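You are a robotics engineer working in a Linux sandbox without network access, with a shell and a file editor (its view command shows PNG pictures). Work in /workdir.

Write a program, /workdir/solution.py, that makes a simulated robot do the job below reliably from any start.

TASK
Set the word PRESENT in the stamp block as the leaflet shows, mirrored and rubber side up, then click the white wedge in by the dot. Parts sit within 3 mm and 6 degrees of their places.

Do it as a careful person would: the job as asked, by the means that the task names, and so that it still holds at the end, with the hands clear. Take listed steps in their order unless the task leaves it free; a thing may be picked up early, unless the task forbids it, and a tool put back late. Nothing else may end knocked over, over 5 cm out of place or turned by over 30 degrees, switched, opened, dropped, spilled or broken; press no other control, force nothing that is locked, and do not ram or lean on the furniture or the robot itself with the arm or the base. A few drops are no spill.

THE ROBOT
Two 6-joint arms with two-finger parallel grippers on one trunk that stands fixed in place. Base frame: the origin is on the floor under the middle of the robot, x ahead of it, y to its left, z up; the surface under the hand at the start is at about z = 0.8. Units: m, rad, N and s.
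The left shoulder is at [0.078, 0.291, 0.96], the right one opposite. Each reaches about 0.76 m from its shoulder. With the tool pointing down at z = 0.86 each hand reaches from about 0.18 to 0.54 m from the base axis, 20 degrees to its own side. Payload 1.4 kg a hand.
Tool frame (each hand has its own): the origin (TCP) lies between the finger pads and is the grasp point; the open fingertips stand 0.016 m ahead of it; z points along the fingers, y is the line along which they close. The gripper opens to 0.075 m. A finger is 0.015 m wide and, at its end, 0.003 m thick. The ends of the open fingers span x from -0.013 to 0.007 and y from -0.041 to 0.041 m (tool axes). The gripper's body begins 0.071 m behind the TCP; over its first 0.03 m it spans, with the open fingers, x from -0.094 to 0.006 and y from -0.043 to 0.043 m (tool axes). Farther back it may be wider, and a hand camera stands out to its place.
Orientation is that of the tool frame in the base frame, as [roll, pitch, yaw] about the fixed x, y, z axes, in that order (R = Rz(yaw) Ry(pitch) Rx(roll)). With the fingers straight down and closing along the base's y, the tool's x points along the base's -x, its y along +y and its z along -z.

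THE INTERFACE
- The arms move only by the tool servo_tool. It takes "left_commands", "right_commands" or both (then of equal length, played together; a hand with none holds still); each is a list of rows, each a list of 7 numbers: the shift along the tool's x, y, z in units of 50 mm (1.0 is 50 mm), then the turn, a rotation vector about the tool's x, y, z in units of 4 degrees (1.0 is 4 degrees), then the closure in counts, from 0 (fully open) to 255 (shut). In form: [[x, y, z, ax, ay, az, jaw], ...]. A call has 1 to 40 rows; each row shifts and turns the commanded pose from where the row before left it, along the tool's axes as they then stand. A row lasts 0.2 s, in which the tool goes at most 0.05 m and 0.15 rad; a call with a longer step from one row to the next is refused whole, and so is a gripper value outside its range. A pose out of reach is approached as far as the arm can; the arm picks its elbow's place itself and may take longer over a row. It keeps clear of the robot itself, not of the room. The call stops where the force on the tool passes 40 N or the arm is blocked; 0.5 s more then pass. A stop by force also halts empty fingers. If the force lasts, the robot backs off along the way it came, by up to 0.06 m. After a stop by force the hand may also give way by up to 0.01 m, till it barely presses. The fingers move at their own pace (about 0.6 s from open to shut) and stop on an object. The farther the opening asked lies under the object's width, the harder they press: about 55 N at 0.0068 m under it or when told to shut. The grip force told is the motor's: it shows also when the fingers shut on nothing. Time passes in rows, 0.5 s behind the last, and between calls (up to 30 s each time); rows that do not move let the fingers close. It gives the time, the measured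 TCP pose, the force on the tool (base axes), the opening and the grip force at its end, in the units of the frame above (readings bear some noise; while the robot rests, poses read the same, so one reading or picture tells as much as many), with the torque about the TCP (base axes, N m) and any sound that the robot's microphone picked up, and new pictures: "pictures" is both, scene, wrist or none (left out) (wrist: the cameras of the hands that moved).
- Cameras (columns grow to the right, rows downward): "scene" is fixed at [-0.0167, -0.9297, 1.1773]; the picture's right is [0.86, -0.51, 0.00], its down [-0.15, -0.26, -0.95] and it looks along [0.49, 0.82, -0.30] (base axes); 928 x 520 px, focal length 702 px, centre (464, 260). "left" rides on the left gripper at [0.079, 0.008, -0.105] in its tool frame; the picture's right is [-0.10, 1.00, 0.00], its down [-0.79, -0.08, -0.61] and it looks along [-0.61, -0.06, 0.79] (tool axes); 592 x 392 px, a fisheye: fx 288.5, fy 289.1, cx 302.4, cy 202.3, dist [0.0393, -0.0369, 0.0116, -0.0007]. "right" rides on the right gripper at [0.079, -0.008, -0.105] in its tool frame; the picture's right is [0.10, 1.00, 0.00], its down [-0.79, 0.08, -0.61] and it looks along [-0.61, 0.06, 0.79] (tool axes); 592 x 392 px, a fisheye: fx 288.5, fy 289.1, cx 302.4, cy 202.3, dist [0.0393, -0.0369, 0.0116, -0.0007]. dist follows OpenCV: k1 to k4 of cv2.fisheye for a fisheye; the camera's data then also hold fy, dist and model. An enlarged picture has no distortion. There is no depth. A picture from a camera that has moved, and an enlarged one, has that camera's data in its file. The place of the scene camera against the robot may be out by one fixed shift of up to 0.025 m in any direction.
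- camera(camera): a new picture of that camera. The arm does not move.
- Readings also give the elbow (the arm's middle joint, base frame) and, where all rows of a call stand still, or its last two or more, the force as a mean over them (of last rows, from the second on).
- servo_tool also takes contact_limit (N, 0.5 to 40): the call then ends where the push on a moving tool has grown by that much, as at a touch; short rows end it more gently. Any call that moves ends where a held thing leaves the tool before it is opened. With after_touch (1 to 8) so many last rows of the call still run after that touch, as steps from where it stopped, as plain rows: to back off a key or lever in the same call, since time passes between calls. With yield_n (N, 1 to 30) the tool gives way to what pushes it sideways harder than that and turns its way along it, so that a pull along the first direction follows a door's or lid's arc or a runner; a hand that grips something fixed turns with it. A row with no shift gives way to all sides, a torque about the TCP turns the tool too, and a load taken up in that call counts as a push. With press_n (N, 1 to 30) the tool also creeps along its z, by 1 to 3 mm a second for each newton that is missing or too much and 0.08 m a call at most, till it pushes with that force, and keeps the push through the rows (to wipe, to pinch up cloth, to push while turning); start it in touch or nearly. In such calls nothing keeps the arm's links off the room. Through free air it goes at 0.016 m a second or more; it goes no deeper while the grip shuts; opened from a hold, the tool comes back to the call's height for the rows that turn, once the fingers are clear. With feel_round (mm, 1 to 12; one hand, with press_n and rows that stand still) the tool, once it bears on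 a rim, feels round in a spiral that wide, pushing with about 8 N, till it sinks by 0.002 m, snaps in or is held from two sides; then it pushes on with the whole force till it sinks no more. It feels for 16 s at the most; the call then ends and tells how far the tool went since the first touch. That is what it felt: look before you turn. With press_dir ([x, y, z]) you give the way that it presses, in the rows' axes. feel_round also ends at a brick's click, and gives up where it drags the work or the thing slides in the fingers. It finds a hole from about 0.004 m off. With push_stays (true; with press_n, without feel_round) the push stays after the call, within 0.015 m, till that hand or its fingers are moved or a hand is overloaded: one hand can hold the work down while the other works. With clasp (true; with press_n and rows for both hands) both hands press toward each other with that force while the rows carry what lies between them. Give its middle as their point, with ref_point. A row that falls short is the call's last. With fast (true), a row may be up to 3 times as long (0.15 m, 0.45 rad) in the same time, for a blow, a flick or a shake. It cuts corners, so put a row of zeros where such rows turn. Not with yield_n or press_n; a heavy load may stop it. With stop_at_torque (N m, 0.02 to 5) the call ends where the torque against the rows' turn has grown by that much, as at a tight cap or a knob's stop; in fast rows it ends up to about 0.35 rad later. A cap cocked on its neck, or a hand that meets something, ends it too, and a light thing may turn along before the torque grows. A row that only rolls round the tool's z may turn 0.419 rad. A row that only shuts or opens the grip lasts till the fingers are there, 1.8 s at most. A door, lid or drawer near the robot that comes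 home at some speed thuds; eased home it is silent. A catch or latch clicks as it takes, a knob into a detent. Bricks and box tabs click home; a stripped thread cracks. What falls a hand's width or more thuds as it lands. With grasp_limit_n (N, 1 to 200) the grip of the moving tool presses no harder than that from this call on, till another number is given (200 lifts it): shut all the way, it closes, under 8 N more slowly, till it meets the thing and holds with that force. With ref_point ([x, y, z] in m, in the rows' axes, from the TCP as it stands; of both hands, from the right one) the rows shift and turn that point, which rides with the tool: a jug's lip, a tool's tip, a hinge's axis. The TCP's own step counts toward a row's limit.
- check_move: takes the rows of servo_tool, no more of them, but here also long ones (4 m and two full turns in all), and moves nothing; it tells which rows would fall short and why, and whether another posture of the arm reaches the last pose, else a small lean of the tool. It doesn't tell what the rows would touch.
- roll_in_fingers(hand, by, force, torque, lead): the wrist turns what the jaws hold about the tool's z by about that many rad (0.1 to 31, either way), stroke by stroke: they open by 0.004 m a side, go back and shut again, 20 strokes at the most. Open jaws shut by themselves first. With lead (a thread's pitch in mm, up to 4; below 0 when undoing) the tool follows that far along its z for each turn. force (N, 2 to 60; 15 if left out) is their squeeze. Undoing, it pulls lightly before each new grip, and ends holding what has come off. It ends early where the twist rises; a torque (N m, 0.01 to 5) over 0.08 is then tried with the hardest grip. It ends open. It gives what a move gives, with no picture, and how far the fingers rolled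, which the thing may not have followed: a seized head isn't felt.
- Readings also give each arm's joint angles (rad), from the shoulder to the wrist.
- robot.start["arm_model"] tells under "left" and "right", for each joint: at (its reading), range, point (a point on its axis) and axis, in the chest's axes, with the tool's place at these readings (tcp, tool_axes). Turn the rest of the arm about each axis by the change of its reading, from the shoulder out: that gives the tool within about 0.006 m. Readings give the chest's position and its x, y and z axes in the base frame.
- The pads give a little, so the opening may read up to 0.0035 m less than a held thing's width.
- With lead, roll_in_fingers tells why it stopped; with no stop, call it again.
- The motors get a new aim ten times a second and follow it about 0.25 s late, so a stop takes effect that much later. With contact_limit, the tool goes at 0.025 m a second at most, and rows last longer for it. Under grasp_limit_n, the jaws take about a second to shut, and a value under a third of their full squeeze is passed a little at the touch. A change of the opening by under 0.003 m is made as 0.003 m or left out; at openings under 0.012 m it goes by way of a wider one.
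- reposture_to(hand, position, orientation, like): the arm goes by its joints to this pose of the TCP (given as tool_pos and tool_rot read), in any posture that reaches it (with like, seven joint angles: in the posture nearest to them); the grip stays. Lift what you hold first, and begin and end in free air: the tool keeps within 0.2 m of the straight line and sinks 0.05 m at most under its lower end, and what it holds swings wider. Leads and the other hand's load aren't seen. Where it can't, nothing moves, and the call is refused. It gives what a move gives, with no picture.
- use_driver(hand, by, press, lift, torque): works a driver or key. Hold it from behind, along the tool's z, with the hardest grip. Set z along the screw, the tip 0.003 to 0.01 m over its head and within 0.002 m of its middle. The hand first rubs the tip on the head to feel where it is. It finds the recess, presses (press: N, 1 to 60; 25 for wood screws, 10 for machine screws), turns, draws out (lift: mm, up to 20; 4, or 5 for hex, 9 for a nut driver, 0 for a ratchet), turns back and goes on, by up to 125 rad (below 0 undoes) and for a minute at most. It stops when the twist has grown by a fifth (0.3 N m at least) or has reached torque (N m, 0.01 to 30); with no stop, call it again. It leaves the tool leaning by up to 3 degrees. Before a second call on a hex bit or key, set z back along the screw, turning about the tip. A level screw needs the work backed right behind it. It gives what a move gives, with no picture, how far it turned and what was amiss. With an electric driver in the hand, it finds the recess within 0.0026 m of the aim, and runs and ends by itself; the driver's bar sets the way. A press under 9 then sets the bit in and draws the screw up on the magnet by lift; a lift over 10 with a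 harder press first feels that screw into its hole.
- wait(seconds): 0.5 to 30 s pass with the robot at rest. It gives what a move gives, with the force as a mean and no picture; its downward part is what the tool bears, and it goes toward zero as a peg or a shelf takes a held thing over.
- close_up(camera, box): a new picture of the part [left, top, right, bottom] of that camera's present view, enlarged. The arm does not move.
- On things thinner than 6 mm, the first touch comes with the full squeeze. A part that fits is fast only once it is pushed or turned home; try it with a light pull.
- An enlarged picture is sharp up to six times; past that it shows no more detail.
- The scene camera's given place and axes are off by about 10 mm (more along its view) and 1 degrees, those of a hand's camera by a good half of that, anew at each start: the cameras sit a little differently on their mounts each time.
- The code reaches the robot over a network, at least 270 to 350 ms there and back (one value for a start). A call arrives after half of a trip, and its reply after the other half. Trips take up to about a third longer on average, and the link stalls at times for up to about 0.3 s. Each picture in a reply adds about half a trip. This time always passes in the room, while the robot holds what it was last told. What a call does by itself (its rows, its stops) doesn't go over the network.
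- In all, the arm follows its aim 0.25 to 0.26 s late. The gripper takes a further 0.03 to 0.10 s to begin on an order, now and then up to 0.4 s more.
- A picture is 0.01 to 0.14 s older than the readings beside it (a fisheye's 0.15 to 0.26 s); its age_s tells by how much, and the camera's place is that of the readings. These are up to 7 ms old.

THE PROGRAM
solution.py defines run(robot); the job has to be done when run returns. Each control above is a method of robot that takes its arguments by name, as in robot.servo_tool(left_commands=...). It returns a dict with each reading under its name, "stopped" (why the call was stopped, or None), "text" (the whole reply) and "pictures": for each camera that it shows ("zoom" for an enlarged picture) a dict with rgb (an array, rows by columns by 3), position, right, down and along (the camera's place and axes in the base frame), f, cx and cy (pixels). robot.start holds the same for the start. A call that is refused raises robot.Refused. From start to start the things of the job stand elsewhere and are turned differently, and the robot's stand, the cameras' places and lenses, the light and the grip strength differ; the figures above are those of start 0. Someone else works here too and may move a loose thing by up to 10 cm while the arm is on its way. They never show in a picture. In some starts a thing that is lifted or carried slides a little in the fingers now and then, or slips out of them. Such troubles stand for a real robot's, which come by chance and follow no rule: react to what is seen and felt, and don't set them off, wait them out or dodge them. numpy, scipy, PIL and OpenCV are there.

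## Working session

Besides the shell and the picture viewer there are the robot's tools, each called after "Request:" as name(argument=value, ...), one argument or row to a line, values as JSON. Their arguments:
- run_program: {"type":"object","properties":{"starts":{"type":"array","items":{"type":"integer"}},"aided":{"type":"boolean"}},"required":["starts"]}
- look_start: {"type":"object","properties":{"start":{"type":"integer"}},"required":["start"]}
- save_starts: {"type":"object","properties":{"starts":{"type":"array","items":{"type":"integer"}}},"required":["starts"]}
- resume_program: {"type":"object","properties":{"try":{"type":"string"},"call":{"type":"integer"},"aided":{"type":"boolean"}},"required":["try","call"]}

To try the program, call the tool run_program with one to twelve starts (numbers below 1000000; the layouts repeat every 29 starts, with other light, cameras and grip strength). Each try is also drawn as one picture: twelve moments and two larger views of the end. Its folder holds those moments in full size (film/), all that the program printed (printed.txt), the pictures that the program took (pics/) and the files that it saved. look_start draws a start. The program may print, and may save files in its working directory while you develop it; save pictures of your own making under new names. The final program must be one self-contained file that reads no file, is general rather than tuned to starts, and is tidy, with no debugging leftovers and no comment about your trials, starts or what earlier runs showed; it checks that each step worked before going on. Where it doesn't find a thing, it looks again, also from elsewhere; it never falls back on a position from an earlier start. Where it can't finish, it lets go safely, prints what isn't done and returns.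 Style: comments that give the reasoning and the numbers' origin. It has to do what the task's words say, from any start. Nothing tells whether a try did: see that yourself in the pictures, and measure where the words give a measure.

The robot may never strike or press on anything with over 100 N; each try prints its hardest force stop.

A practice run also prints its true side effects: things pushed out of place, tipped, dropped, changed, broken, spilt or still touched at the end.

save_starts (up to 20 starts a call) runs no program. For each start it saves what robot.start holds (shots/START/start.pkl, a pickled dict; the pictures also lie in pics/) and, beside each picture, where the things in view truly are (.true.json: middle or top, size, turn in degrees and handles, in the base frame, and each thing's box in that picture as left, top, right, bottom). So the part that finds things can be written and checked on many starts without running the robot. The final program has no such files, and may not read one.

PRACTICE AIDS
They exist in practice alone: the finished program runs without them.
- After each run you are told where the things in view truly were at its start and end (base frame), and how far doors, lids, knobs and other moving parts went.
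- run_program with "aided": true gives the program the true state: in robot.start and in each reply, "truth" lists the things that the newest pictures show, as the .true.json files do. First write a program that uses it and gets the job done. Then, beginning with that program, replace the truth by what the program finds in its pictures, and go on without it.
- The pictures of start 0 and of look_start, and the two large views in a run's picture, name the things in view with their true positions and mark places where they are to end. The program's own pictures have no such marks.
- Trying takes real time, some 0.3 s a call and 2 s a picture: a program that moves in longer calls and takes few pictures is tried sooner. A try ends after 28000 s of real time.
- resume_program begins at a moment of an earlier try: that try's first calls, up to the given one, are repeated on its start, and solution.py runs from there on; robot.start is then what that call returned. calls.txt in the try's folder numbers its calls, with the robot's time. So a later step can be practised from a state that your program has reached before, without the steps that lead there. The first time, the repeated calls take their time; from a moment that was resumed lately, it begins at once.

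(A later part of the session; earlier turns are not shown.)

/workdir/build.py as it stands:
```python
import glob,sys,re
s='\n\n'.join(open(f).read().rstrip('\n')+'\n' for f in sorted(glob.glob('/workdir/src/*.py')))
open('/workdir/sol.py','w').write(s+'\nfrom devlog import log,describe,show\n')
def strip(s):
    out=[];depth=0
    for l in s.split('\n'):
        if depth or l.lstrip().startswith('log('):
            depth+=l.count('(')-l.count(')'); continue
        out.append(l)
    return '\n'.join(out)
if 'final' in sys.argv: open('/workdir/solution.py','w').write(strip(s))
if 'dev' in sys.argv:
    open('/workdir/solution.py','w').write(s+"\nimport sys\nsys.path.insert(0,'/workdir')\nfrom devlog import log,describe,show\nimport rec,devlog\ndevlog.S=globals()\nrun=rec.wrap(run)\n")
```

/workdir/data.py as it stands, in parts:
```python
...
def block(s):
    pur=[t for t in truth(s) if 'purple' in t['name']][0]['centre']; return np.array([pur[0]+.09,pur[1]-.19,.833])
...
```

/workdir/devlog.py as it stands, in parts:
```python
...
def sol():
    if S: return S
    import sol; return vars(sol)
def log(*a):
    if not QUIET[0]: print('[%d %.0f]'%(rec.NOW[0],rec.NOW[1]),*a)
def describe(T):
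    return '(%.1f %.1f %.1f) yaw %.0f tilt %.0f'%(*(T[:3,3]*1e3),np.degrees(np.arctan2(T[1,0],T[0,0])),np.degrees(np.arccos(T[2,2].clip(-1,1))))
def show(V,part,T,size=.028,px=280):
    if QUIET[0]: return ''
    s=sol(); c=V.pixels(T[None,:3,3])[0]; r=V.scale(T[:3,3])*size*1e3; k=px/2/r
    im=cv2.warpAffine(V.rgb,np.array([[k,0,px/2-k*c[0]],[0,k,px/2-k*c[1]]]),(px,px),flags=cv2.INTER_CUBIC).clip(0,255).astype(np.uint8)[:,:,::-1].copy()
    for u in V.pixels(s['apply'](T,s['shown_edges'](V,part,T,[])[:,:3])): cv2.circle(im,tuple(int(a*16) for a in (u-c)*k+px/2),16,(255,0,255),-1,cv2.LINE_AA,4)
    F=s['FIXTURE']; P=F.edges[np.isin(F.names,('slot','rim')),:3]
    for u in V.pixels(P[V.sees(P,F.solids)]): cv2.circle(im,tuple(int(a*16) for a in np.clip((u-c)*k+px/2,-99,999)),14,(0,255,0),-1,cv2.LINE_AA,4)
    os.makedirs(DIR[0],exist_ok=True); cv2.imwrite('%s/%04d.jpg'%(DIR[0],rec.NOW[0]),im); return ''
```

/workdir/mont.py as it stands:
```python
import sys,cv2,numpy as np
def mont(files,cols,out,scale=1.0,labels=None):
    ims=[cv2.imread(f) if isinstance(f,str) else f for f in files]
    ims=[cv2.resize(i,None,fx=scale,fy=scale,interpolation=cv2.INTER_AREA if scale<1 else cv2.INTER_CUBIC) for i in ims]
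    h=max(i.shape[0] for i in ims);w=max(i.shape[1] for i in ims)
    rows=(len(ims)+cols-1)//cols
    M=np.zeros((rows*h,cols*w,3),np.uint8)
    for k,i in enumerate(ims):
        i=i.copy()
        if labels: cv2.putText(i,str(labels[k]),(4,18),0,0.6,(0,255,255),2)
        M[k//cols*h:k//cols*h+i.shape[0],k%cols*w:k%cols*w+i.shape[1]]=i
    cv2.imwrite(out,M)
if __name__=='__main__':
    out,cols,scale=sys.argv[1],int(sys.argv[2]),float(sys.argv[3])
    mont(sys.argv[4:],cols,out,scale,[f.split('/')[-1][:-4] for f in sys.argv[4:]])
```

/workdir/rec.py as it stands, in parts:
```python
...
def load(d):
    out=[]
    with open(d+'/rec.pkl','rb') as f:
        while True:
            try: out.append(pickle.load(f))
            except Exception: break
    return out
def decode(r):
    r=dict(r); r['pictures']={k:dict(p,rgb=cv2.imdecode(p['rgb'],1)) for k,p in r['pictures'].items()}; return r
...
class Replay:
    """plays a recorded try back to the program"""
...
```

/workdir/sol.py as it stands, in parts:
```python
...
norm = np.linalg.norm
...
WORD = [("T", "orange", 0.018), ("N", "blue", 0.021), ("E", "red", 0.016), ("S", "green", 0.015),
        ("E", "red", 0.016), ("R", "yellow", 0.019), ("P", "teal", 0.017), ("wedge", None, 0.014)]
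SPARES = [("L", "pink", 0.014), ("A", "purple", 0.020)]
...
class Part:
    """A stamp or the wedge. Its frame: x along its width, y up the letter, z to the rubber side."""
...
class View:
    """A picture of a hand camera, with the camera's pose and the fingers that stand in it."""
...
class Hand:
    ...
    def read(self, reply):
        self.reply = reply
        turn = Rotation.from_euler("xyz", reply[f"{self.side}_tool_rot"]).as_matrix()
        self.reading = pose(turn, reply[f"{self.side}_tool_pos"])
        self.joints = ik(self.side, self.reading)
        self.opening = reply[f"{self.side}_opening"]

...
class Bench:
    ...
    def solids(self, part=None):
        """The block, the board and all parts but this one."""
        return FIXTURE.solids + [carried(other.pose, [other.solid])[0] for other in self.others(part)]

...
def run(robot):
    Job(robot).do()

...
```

View /workdir/runs/009_start4/film.png

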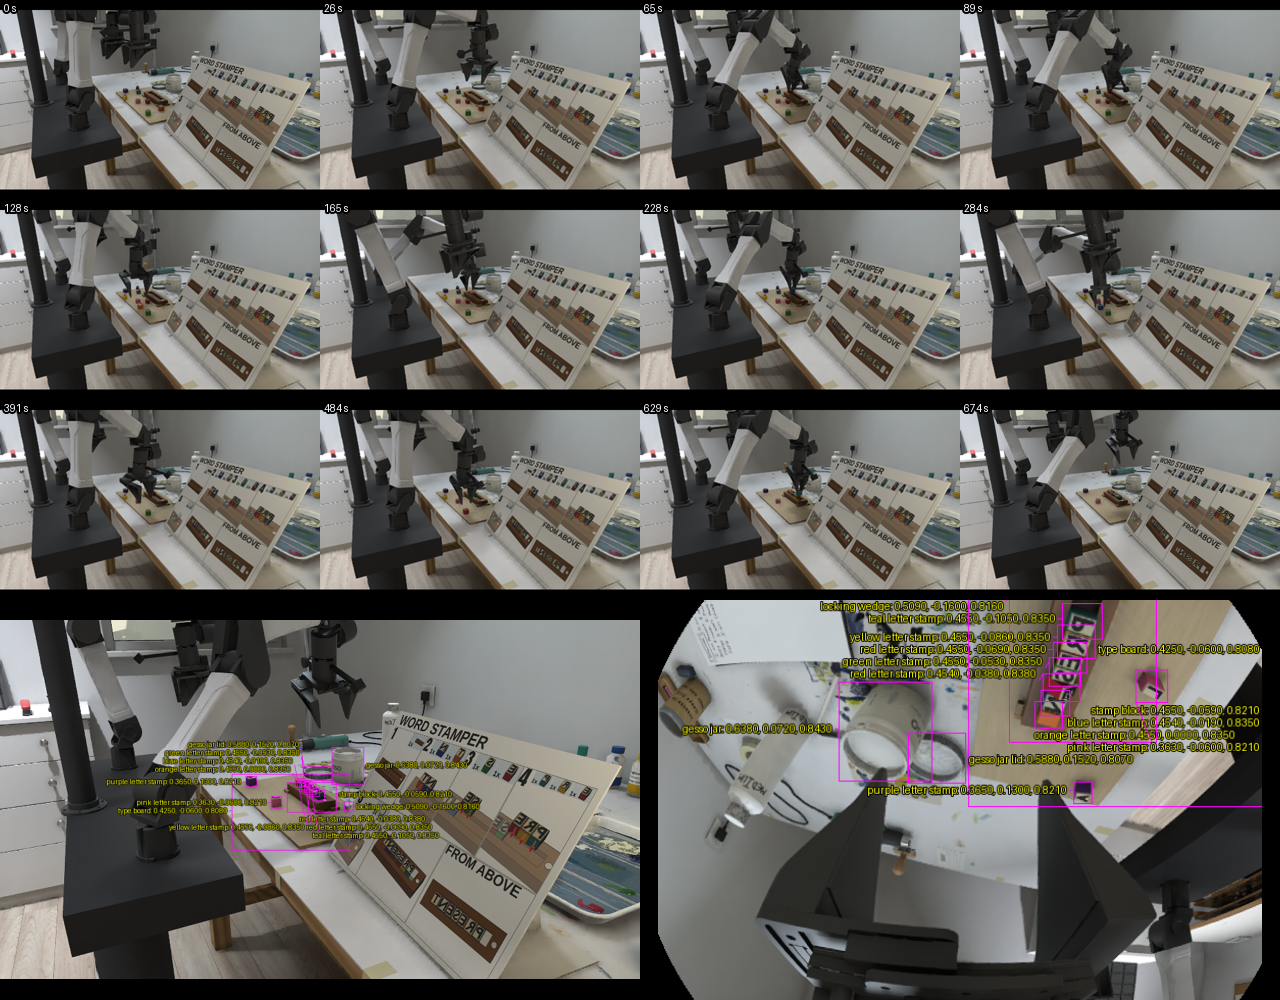

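```bash
cd /workdir
D=runs/009_start4/dbg; python3 mont.py m1.png 6 0.9 $(ls $D/*.jpg | head -24)
```

```text
(no output)
```

View /workdir/m1.png

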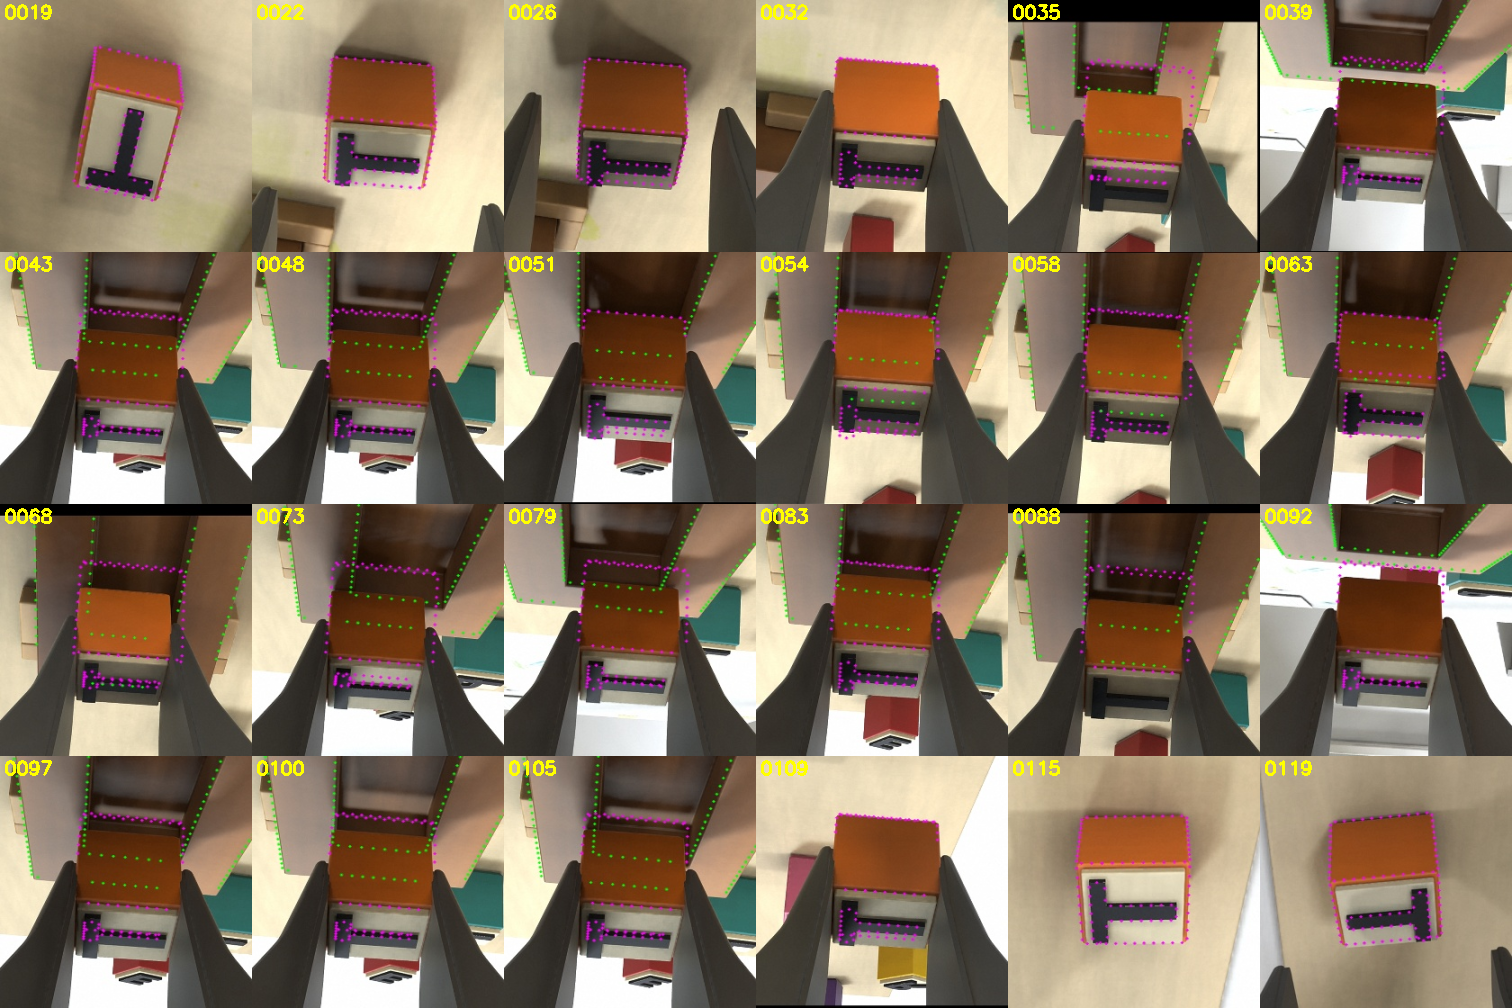

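```bash
cd /workdir; grep -v '^\[[0-9 ]*\]   \(settle\|place\|adopt\)' runs/009_start4/log.txt | cut -c1-150 | tail -32 | head -22; grep '   place' runs/009_start4/log.txt | awk '{print $6}' | sort -n | awk '{a[NR]=$1} END{print "share",a[1],a[2],a[3],a[4],a[int(NR/10)],a[int(NR/2)],NR}';  grep '   place' runs/009_start9/log.txt | awk '{print $6}' | sort -n | awk '{a[NR]=$1} END{print "share",a[1],a[2],a[3],a[4],a[int(NR/10)],a[int(NR/2)],NR}'; grep '   \(settle\|place\)' runs/009_start4/log.txt | sed -n '60,120p' | cut -c1-120
```

```text
[571 634] load P 0.70 [-0.   0.   0.1  0.6  0.7  0.8] (0.4 -48.6 14.7) yaw -90 tilt 7 
[571 634] over [ 0.5 -0.1 -0.3] [-6.7 -0.3 -0.3]
[575 639] load P 0.68 [   0.4   -0.     6.     3.5 -409.9   -1.3] (-0.4 -39.9 3.9) yaw -90 tilt 24 
[575 639] down [-0.4 14.8 -0.6] [23.6 -0.3  0.2] [-3.1, -0.7, -0.9]
[578 642] load P 0.69 [  0.8  -0.1  -5.4  -7.4 257.2   0.1] (-0.4 -49.0 8.7) yaw -90 tilt 14 
[578 642] slid [-0.4 -7.  -2.9] [-4.5, -3.2, -0.4]
[581 644] load P 0.67 [ -1.6  -0.1  -1.5   0.9 139.8   0.6] (-0.5 -46.1 7.3) yaw -90 tilt 9 
[581 644] slid [-0.6 -3.1 -4.6] [4.8, 1.7, -0.2]
[583 649] SETBACK no camera can be brought to see that place
[585 652] SETBACK no camera can be brought to see that place
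[587 656] SETBACK no camera can be brought to see that place
[589 660] SETBACK no camera can be brought to see that place
[591 663] SETBACK no camera can be brought to see that place
[593 666] SETBACK no camera can be brought to see that place
[594 668] SETBACK no camera can be brought to see that place
[595 669] SETBACK no camera can be brought to see that place
[596 671] SETBACK no camera can be brought to see that place
[597 672] SETBACK no camera can be brought to see that place
Traceback (most recent call last):
  File "/workdir/rec.py", line 36, in run
    try: fn(Rec(robot))
         ~~^^^^^^^^^^^^
share 0.81 0.81 0.82 0.83 0.87 0.94 136
share 0.28 0.31 0.41 0.44 0.66 0.84 261
[88 99]   settle 0 [-0.2 -9.6 -1.5] [-153. -153.  444. -550.  457.   40.]
[89 102]   settle 1 [ 3.1 -0.3  2.3] [ 3. -1.  8. -1. -0. -3.]
[90 103]   settle 2 [ 0.3  0.3 -0.1] [-1.  0. -1.  4.  3. -5.]
[91 103]   place right share 0.83  [-1.5 -0.9 -0.6  2.2 -1.2 -2. ]
[93 106]   settle 0 [0.7 4.8 3.4] [ -3.   2.   4.   8. -12.  -3.]
[94 108]   settle 1 [1.3 4.  3.6] [-2.  4.  1. 10. -9. -3.]
[95 108]   settle 2 [1.8 3.  3.3] [-0.  3.  3.  7. -8. -0.]
[96 108]   place right share 0.87  [ 0.3 -0.7  0.7  0.9  3.9  2.5]
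[98 111]   settle 0 [0.  0.9 0.1] [-1. -2.  4. -3. -2.  2.]
[99 111]   place right share 0.88  [-0.8  0.3  0.  -2.2 -2.4 -1. ]
[101 114]   settle 0 [1.5 0.8 5.1] [ -0.   1.  19. -20.   1.   3.]
[102 115]   settle 1 [2.  1.2 5.1] [ 1.  6.  8. -5. -4.  2.]
[103 116]   settle 2 [2.3 2.3 4.7] [-1.  6.  5.  4. -2. -6.]
[104 116]   place right share 0.91  [ 0.3  0.4  0.6 -2.2  0.2 -0.1]
[108 121]   place right share 0.89  [-0.5 -0.7 -0.2 -2.2  1.6  3.1]
[110 123]   settle 0 [ 1.8  0.9 -0.1] [-1. -8. 11. -4.  0.  1.]
[114 128]   place right share 0.97  [-0.7  0.2 -0.2 -5.7  3.4  0.2]
[118 138]   place left share 0.93  [ 0.4 -4.2 -1.5  9.1 -8.6 -4.2]
[122 142]   place left share 0.96  [ 1.4  0.4 -0.3  0.7 -1.7 -3.3]
[123 142]   settle 0 [-2.3 -1.4 -0.7] [  3. -11.  19. -15.   8.  -2.]
[124 144]   settle 1 [-1.1  2.9 -5.8] [ -1.  -4. -14.   6.  -1.  -2.]
[125 145]   settle 2 [-0.5  1.3 -0.4] [-0.  3. -7.  0. -1. -1.]
[128 148]   place left share 0.94  [-0.6  0.8 -1.2 -1.9 -2.7 -1. ]
[131 152]   place left share 0.93  [-0.6  0.5  0.4 -3.6 -5.1  5.7]
[134 155]   settle 0 [ 0.2 -0.2  0.5] [-0.  1. -1.  1.  2. -2.]
[135 155]   place left share 0.91  [ 2.5  1.1  0.  -2.8 -1.6 -3.4]
[136 155]   settle 0 [-0.9 -3.6  0.6] [  9. -14.  28. -19.  -4.   2.]
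[137 157]   settle 1 [0.4 0.4 0.2] [ 0. -0.  2. -2. -3. -2.]
[138 157]   place left share 0.92  [-0.2  0.4 -1.1 -1.2 -2.2  0.3]
[140 160]   settle 0 [-0.1 -0.1  0.9] [-0. -0.  4. -5.  1. -3.]
[141 160]   place left share 0.91  [ 0.3 -0.1  0.  -0.7 -0.6  0.2]
[144 162]   place left share 0.93  [ 0.8  0.4 -0.1 -1.1  1.6 -0.4]
[150 174]   place right share 0.89  [-0.4 -0.7  0.4  1.4  5.9 -3. ]
[153 179]   place right share 0.95  [-2.  -0.7 -1.6  1.6 -3.3  2.1]
[157 182]   place right share 1.00  [ 0.2 -0.3  0.8  3.5 -1.2  0.4]
[158 182]   settle 0 [ 0.5 -0.7  2.6] [ 4.  3.  5. -6. -7. -0.]
[159 184]   settle 1 [ 0.8 -0.3 -0.9] [ 1. -5.  6. -1. -0.  1.]
[162 188]   place right share 0.96  [-0.2  0.1 -0.1  0.  -1.1 -0.8]
[165 194]   place right share 0.91  [-0.4  0.4 -0.3 -2.5 -3.1 -4. ]
[168 197]   settle 0 [ 1.1 -0.6  1.4] [ 1. -2.  9. -8.  3. -0.]
[169 198]   settle 1 [0.4 0.9 0.9] [-2. -3.  8. -5.  1. -0.]
[170 198]   place right share 0.96  [ 0.   0.   0.4 -1.5 -0.   0.1]
[172 201]   settle 0 [0.5 0.6 9. ] [ -1.  13.  13. -19.   3.   0.]
[173 202]   settle 1 [1.6 0.1 8.5] [  1.  13.  11. -13.   2.  -0.]
[174 203]   settle 2 [1.7 1.1 8.3] [ 0. 14.  7. -8.  0. -0.]
[175 203]   place right share 0.93  [ 0.4 -0.5  1.1  0.9  0.6  0.7]
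[177 205]   settle 0 [-0.9 -1.1  3.3] [ 0. 10. -3. -6.  2.  5.]
[178 206]   settle 1 [-0.5 -0.6  2.7] [ -0.   2.   8. -13.   2.  -2.]
[179 207]   settle 2 [-0.3 -0.6  2.6] [  1.   2.   7. -11.   0.  -2.]
[180 208]   settle 3 [-0.3 -0.1  2.5] [ -0.   1.   9. -12.   0.   1.]
[181 208]   place right share 0.92  [-0.2  0.2 -0.3 -1.9 -0.9 -0.9]
[182 208]   settle 0 [ 0.  -3.1  4.9] [-12. -16.  55. -62.  44.  -2.]
[183 210]   settle 1 [ 0.5 -3.1  6. ] [  4.  10.   7. -18.   5.   1.]
[184 212]   settle 2 [ 0.7 -2.9  4.9] [  5.   8.   6. -15.   4.   0.]
[185 212]   settle 3 [-0.  -1.   4.6] [  1.   7.   7. -14.   2.   0.]
[186 212]   place right share 0.93  [-0.2  0.5  0.1 -1.5 -0.6 -0.5]
[187 212]   settle 0 [0.5 1.6 2.1] [ 18.  30. -52.  50. -50.   6.]
[188 215]   settle 1 [0.8 0.4 2.5] [ 2.  7. -3.  3. -4.  4.]
[189 216]   settle 2 [0.8 1.  2.7] [ 1. -1. 12. -8. -6. -1.]
[190 217]   settle 3 [1.1 1.1 2.5] [ 0.  0.  9. -4. -2. -1.]
[191 217]   place right share 0.94  [-0.2 -0.2  0.1  0.7  1.3 -0.8]
```

```bash
cd /workdir; cat > getpic.py <<'E'
import rec,sys,cv2,numpy as np
from mont import mont
d=sys.argv[1]; L=rec.load('runs/'+d); ims=[]
ks=list(map(int,sys.argv[4:]))
for k in ks:
    p=rec.decode(L[k][2])['pictures']; p=list(p.values())[0]; ims.append(np.ascontiguousarray(p['rgb'][:,:,::-1])); print(k,L[k][0],L[k][1],p['rgb'].shape,p['f'])
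mont(ims,int(sys.argv[2]),'m1.png',float(sys.argv[3]),ks)
E
python3 getpic.py 009_start4 3 0.8 39 171 282 571 575 170; python3 -c "
import rec
L=rec.load('runs/009_start4'); print(L[171][2].get('truth')[:3]); print([k for k in L[171][2]])"
```

```text
39 close_up {'camera': 'right', 'box': [239, 107, 365, 233]} (592, 592, 3) 1291.5
171 close_up {'camera': 'right', 'box': [242, 118, 358, 234]} (592, 592, 3) 1417.2
282 close_up {'camera': 'left', 'box': [247, 120, 359, 232]} (592, 592, 3) 1470.6
571 close_up {'camera': 'right', 'box': [240, 114, 362, 236]} (592, 592, 3) 1342.5
575 close_up {'camera': 'right', 'box': [240, 114, 362, 236]} (592, 592, 3) 1342.5
170 camera {'camera': 'right'} (392, 592, 3) 288.5
[{'name': 'orange letter stamp', 'centre': [0.456, -0.018, 0.832], 'size': [0.018, 0.022, 0.024], 'yaw': 94.0, 'tilt': 90, 'foot_top_z': [0.823, 0.841]}, {'name': 'blue letter stamp', 'centre': [0.456, -0.031, 0.853], 'size': [0.021, 0.022, 0.024], 'yaw': 90.0, 'tilt': 6, 'foot_top_z': [0.84, 0.866]}, {'name': 'red letter stamp', 'centre': [0.402, -0.086, 0.821], 'size': [0.016, 0.022, 0.024], 'yaw': 0.0, 'tilt': 0, 'foot_top_z': [0.809, 0.833]}]
['stopped', 'text', '4.91 times; it has an f, cx and cy of its own', 'truth', 'pictures']
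```

View /workdir/m1.png

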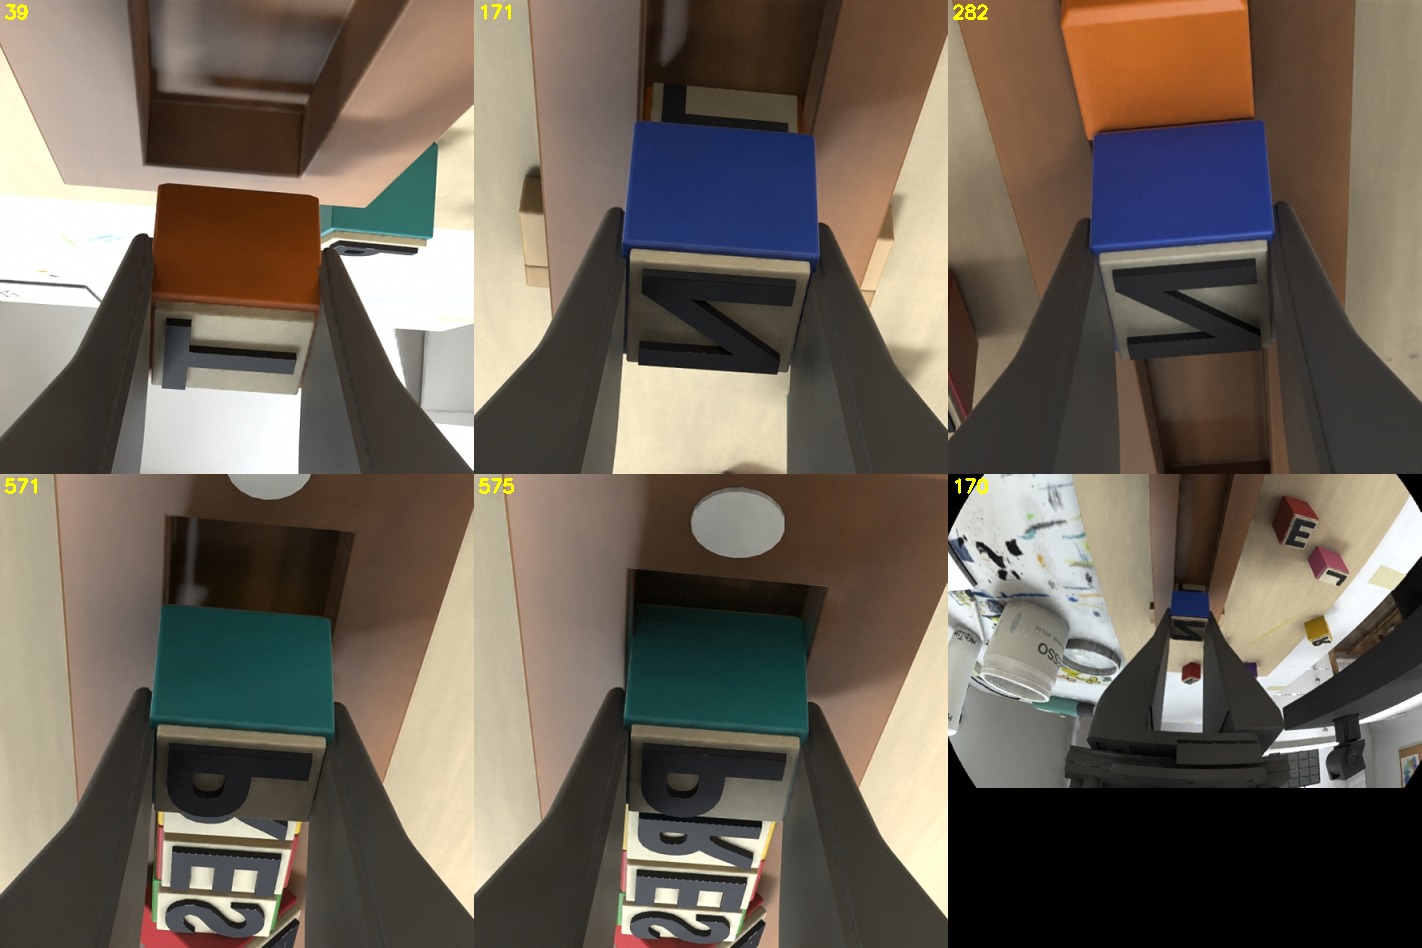

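```bash
cd /workdir; python3 - <<'E'
s=open('devlog.py').read()
s=s.replace("    os.makedirs(DIR[0],exist_ok=True);","""    os.makedirs(DIR[0],exist_ok=True)
    import sys,pickle; fr=sys._getframe(1); J=fr.f_locals.get('self')
    with open(DIR[0]+'/cases.pkl','ab') as f: pickle.dump(dict(n=rec.NOW[0],kind=fr.f_code.co_name,name=part.name,colour=part.colour,T=T,pose=V.pose,fingers=V.fingers,board=V.board_colour,tool=J.hand.tool,side=J.hand.side,held=J.hand.load and J.hand.load[1],prior=part.pose,solids=J.solids(part),base=J.hand.base),f)
   """)
open('devlog.py','w').write(s)
E
cat > replay.py <<'E'
import sys,os,rec,devlog,shutil,sol
d='/workdir/runs/'+sys.argv[1]; devlog.DIR[0]=d+'/dbg2'; shutil.rmtree(devlog.DIR[0],ignore_errors=True)
r=rec.Replay(d,int(sys.argv[2]) if len(sys.argv)>2 else 10**9)
try: sol.run(r)
except r.End as e: print('END',e)
E
cp sol.py sol_009.py; (python3 replay.py 009_start4 > r4.txt 2>&1 &  python3 replay.py 009_start9 > r9.txt 2>&1; wait); tail -n2 r4.txt r9.txt; cat > cases.py <<'E'
import pickle,rec,numpy as np,os,data
import sol
from sol import *
PARTS={c:Part(n,c,w) for n,c,w in WORD+SPARES}
def cases(run,kinds=None):
    d='/workdir/runs/'+run; L=rec.load(d); f=open(d+('/dbg2' if os.path.exists(d+'/dbg2') else '/dbg')+'/cases.pkl','rb'); B=data.block(int(run.split('start')[1]))
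    while True:
        try: c=pickle.load(f)
        except EOFError: return
        for k in range(c['n'],max(0,c['n']-3),-1):
            bl=[t for t in L[k][2].get('truth',[]) if t['name']=='stamp block']
            if bl: B=np.array(bl[0]['centre'])+[0,0,.012]; break
        if kinds and c['kind'] not in kinds: continue
        r=rec.decode(L[c['n']][2]); V=View(list(r['pictures'].values())[0],c['pose'],c['fingers']); V.board_colour=c['board']
        tt=[t for t in r.get('truth',[]) if t['name'].startswith(c['colour']+' letter' if c['colour'] else 'locking')]
        tt=[dict(t,c=np.array(t['centre'])-B) for t in tt]; c['truth']=min(tt,key=lambda t:norm(t['c']-c['T'][:3,3]),default=None)
        c['view']=V; c['part']=PARTS[c['colour']]; c['run']=run; yield c
E
python3 - <<'E'
from cases import *
from devlog import describe
for c in cases('009_start4'):
    if c['n']<200 and c['truth']: print(c['n'],c['kind'],describe(c['T']),(c['truth']['c']*1e3).round(),c['truth']['yaw'],c['truth']['tilt'])
E
```

```text
==> r4.txt <==
    raise Setback(f"the {part.name} could not be set")
sol.Setback: the wedge could not be set

==> r9.txt <==
    raise Setback(f"the {self.side} arm has no free way")
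sol.Setback: the right arm has no free way
19 inspect (-34.8 -134.6 -12.1) yaw -82 tilt 0 [ -35. -135.  -12.] -82.0 0
22 check_place (-35.7 -134.3 -12.0) yaw -82 tilt 0 [ -35. -135.  -12.] -82.0 0
26 check_place (-35.1 -134.4 -11.9) yaw -82 tilt 0 [ -35. -135.  -12.] -82.0 0
32 check_load (-37.0 -132.4 17.2) yaw -83 tilt 5 [ -36. -135.   19.] -83.0 0
35 check_load (-3.9 43.6 33.1) yaw -90 tilt 31 [-3. 49. 34.] -90.0 4
39 check_load (-2.3 55.5 16.1) yaw -90 tilt 14 [-2. 59. 19.] -90.0 35
43 check_load (1.3 54.6 14.3) yaw -90 tilt 0 [ 2. 57. 16.] -90.0 21
48 check_load (-0.7 53.1 14.9) yaw -90 tilt 0 [ 0. 58. 16.] -90.0 21
51 check_load (-0.5 60.5 9.3) yaw -90 tilt 17 [ 0. 59.  9.] -90.0 21
54 check_load (0.1 52.0 17.7) yaw -90 tilt 2 [ 1. 54. 13.] -90.0 5
58 check_load (-0.7 49.5 14.7) yaw -90 tilt 6 [ 0. 57. 10.] -90.0 6
63 check_load (-0.7 57.9 15.2) yaw -90 tilt 20 [ 0. 63. 11.] -90.0 12
68 check_load (2.4 49.1 20.4) yaw -91 tilt 29 [ 3. 61. 13.] -90.0 7
73 check_load (4.7 57.1 12.7) yaw -91 tilt 6 [ 6. 66. 14.] -90.0 23
79 check_load (-4.3 57.3 13.3) yaw -89 tilt 13 [-3. 64. 15.] -89.0 29
83 check_load (0.7 56.4 16.6) yaw -90 tilt 4 [ 2. 61. 15.] -89.0 15
88 check_load (-0.3 50.7 12.1) yaw -90 tilt 28 [-1. 60. 13.] -90.0 12
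92 check_load (-1.0 65.9 17.7) yaw -90 tilt 20 [-1. 62. 20.] -90.0 40
97 check_load (1.4 56.9 11.0) yaw -90 tilt 1 [ 1. 57. 14.] -89.0 21
100 check_load (0.5 54.3 14.7) yaw -90 tilt 0 [ 1. 54. 17.] -90.0 20
105 check_load (2.7 57.4 10.8) yaw -90 tilt 1 [ 3. 55. 14.] -90.0 21
109 check_load (-110.0 -76.1 10.3) yaw -90 tilt 14 [-110.  -81.   12.] -90.0 20
115 inspect (-109.3 -72.5 -12.3) yaw -83 tilt 0 [-110.  -73.  -12.] -84.0 0
119 check_place (-108.6 -72.7 -12.2) yaw -84 tilt 0 [-110.  -73.  -12.] -84.0 0
123 check_place (-108.7 -72.4 -12.2) yaw -84 tilt 0 [-110.  -73.  -12.] -84.0 0
129 check_load (-108.2 -74.9 19.6) yaw -84 tilt 1 [-109.  -73.   21.] -84.0 1
132 check_load (2.1 55.9 35.1) yaw -90 tilt 3 [ 2. 58. 37.] -89.0 2
136 check_load (-0.8 51.0 15.6) yaw -90 tilt 0 [-1. 54. 18.] -90.0 5
139 check_load (0.4 54.6 13.7) yaw -90 tilt 0 [ 0. 58. 16.] -90.0 6
142 check_load (0.2 53.7 6.2) yaw -90 tilt 1 [ 0. 58.  9.] -90.0 6
145 check_load (0.5 63.3 2.5) yaw -91 tilt 32 [ 0. 60.  9.] -90.0 6
151 inspect (72.1 -160.0 -12.1) yaw -39 tilt 0 [  71. -161.  -12.] -39.0 0
154 check_place (72.4 -161.1 -12.1) yaw -39 tilt 0 [  71. -161.  -12.] -39.0 0
158 check_place (72.4 -160.3 -12.0) yaw -39 tilt 0 [  71. -161.  -12.] -39.0 0
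163 check_load (74.2 -163.6 11.4) yaw -39 tilt 6 [  70. -162.   15.] -39.0 0
166 check_load (1.2 36.4 35.3) yaw 90 tilt 0 [ 1. 28. 39.] 90.0 6
171 check_load (0.3 35.9 16.5) yaw 90 tilt 0 [ 0. 28. 20.] 90.0 6
176 check_load (0.8 33.2 16.6) yaw 90 tilt 1 [ 1. 29. 19.] 90.0 7
182 check_load (-0.0 32.6 19.9) yaw 90 tilt 3 [ 0. 30. 19.] 90.0 7
187 check_load (0.5 36.0 17.1) yaw 90 tilt 3 [ 1. 31. 19.] 90.0 10
192 check_load (0.7 34.2 19.9) yaw 90 tilt 3 [ 1. 32. 19.] 90.0 7
197 check_load (0.7 37.3 17.2) yaw 90 tilt 3 [ 1. 34. 19.] 90.0 10
```

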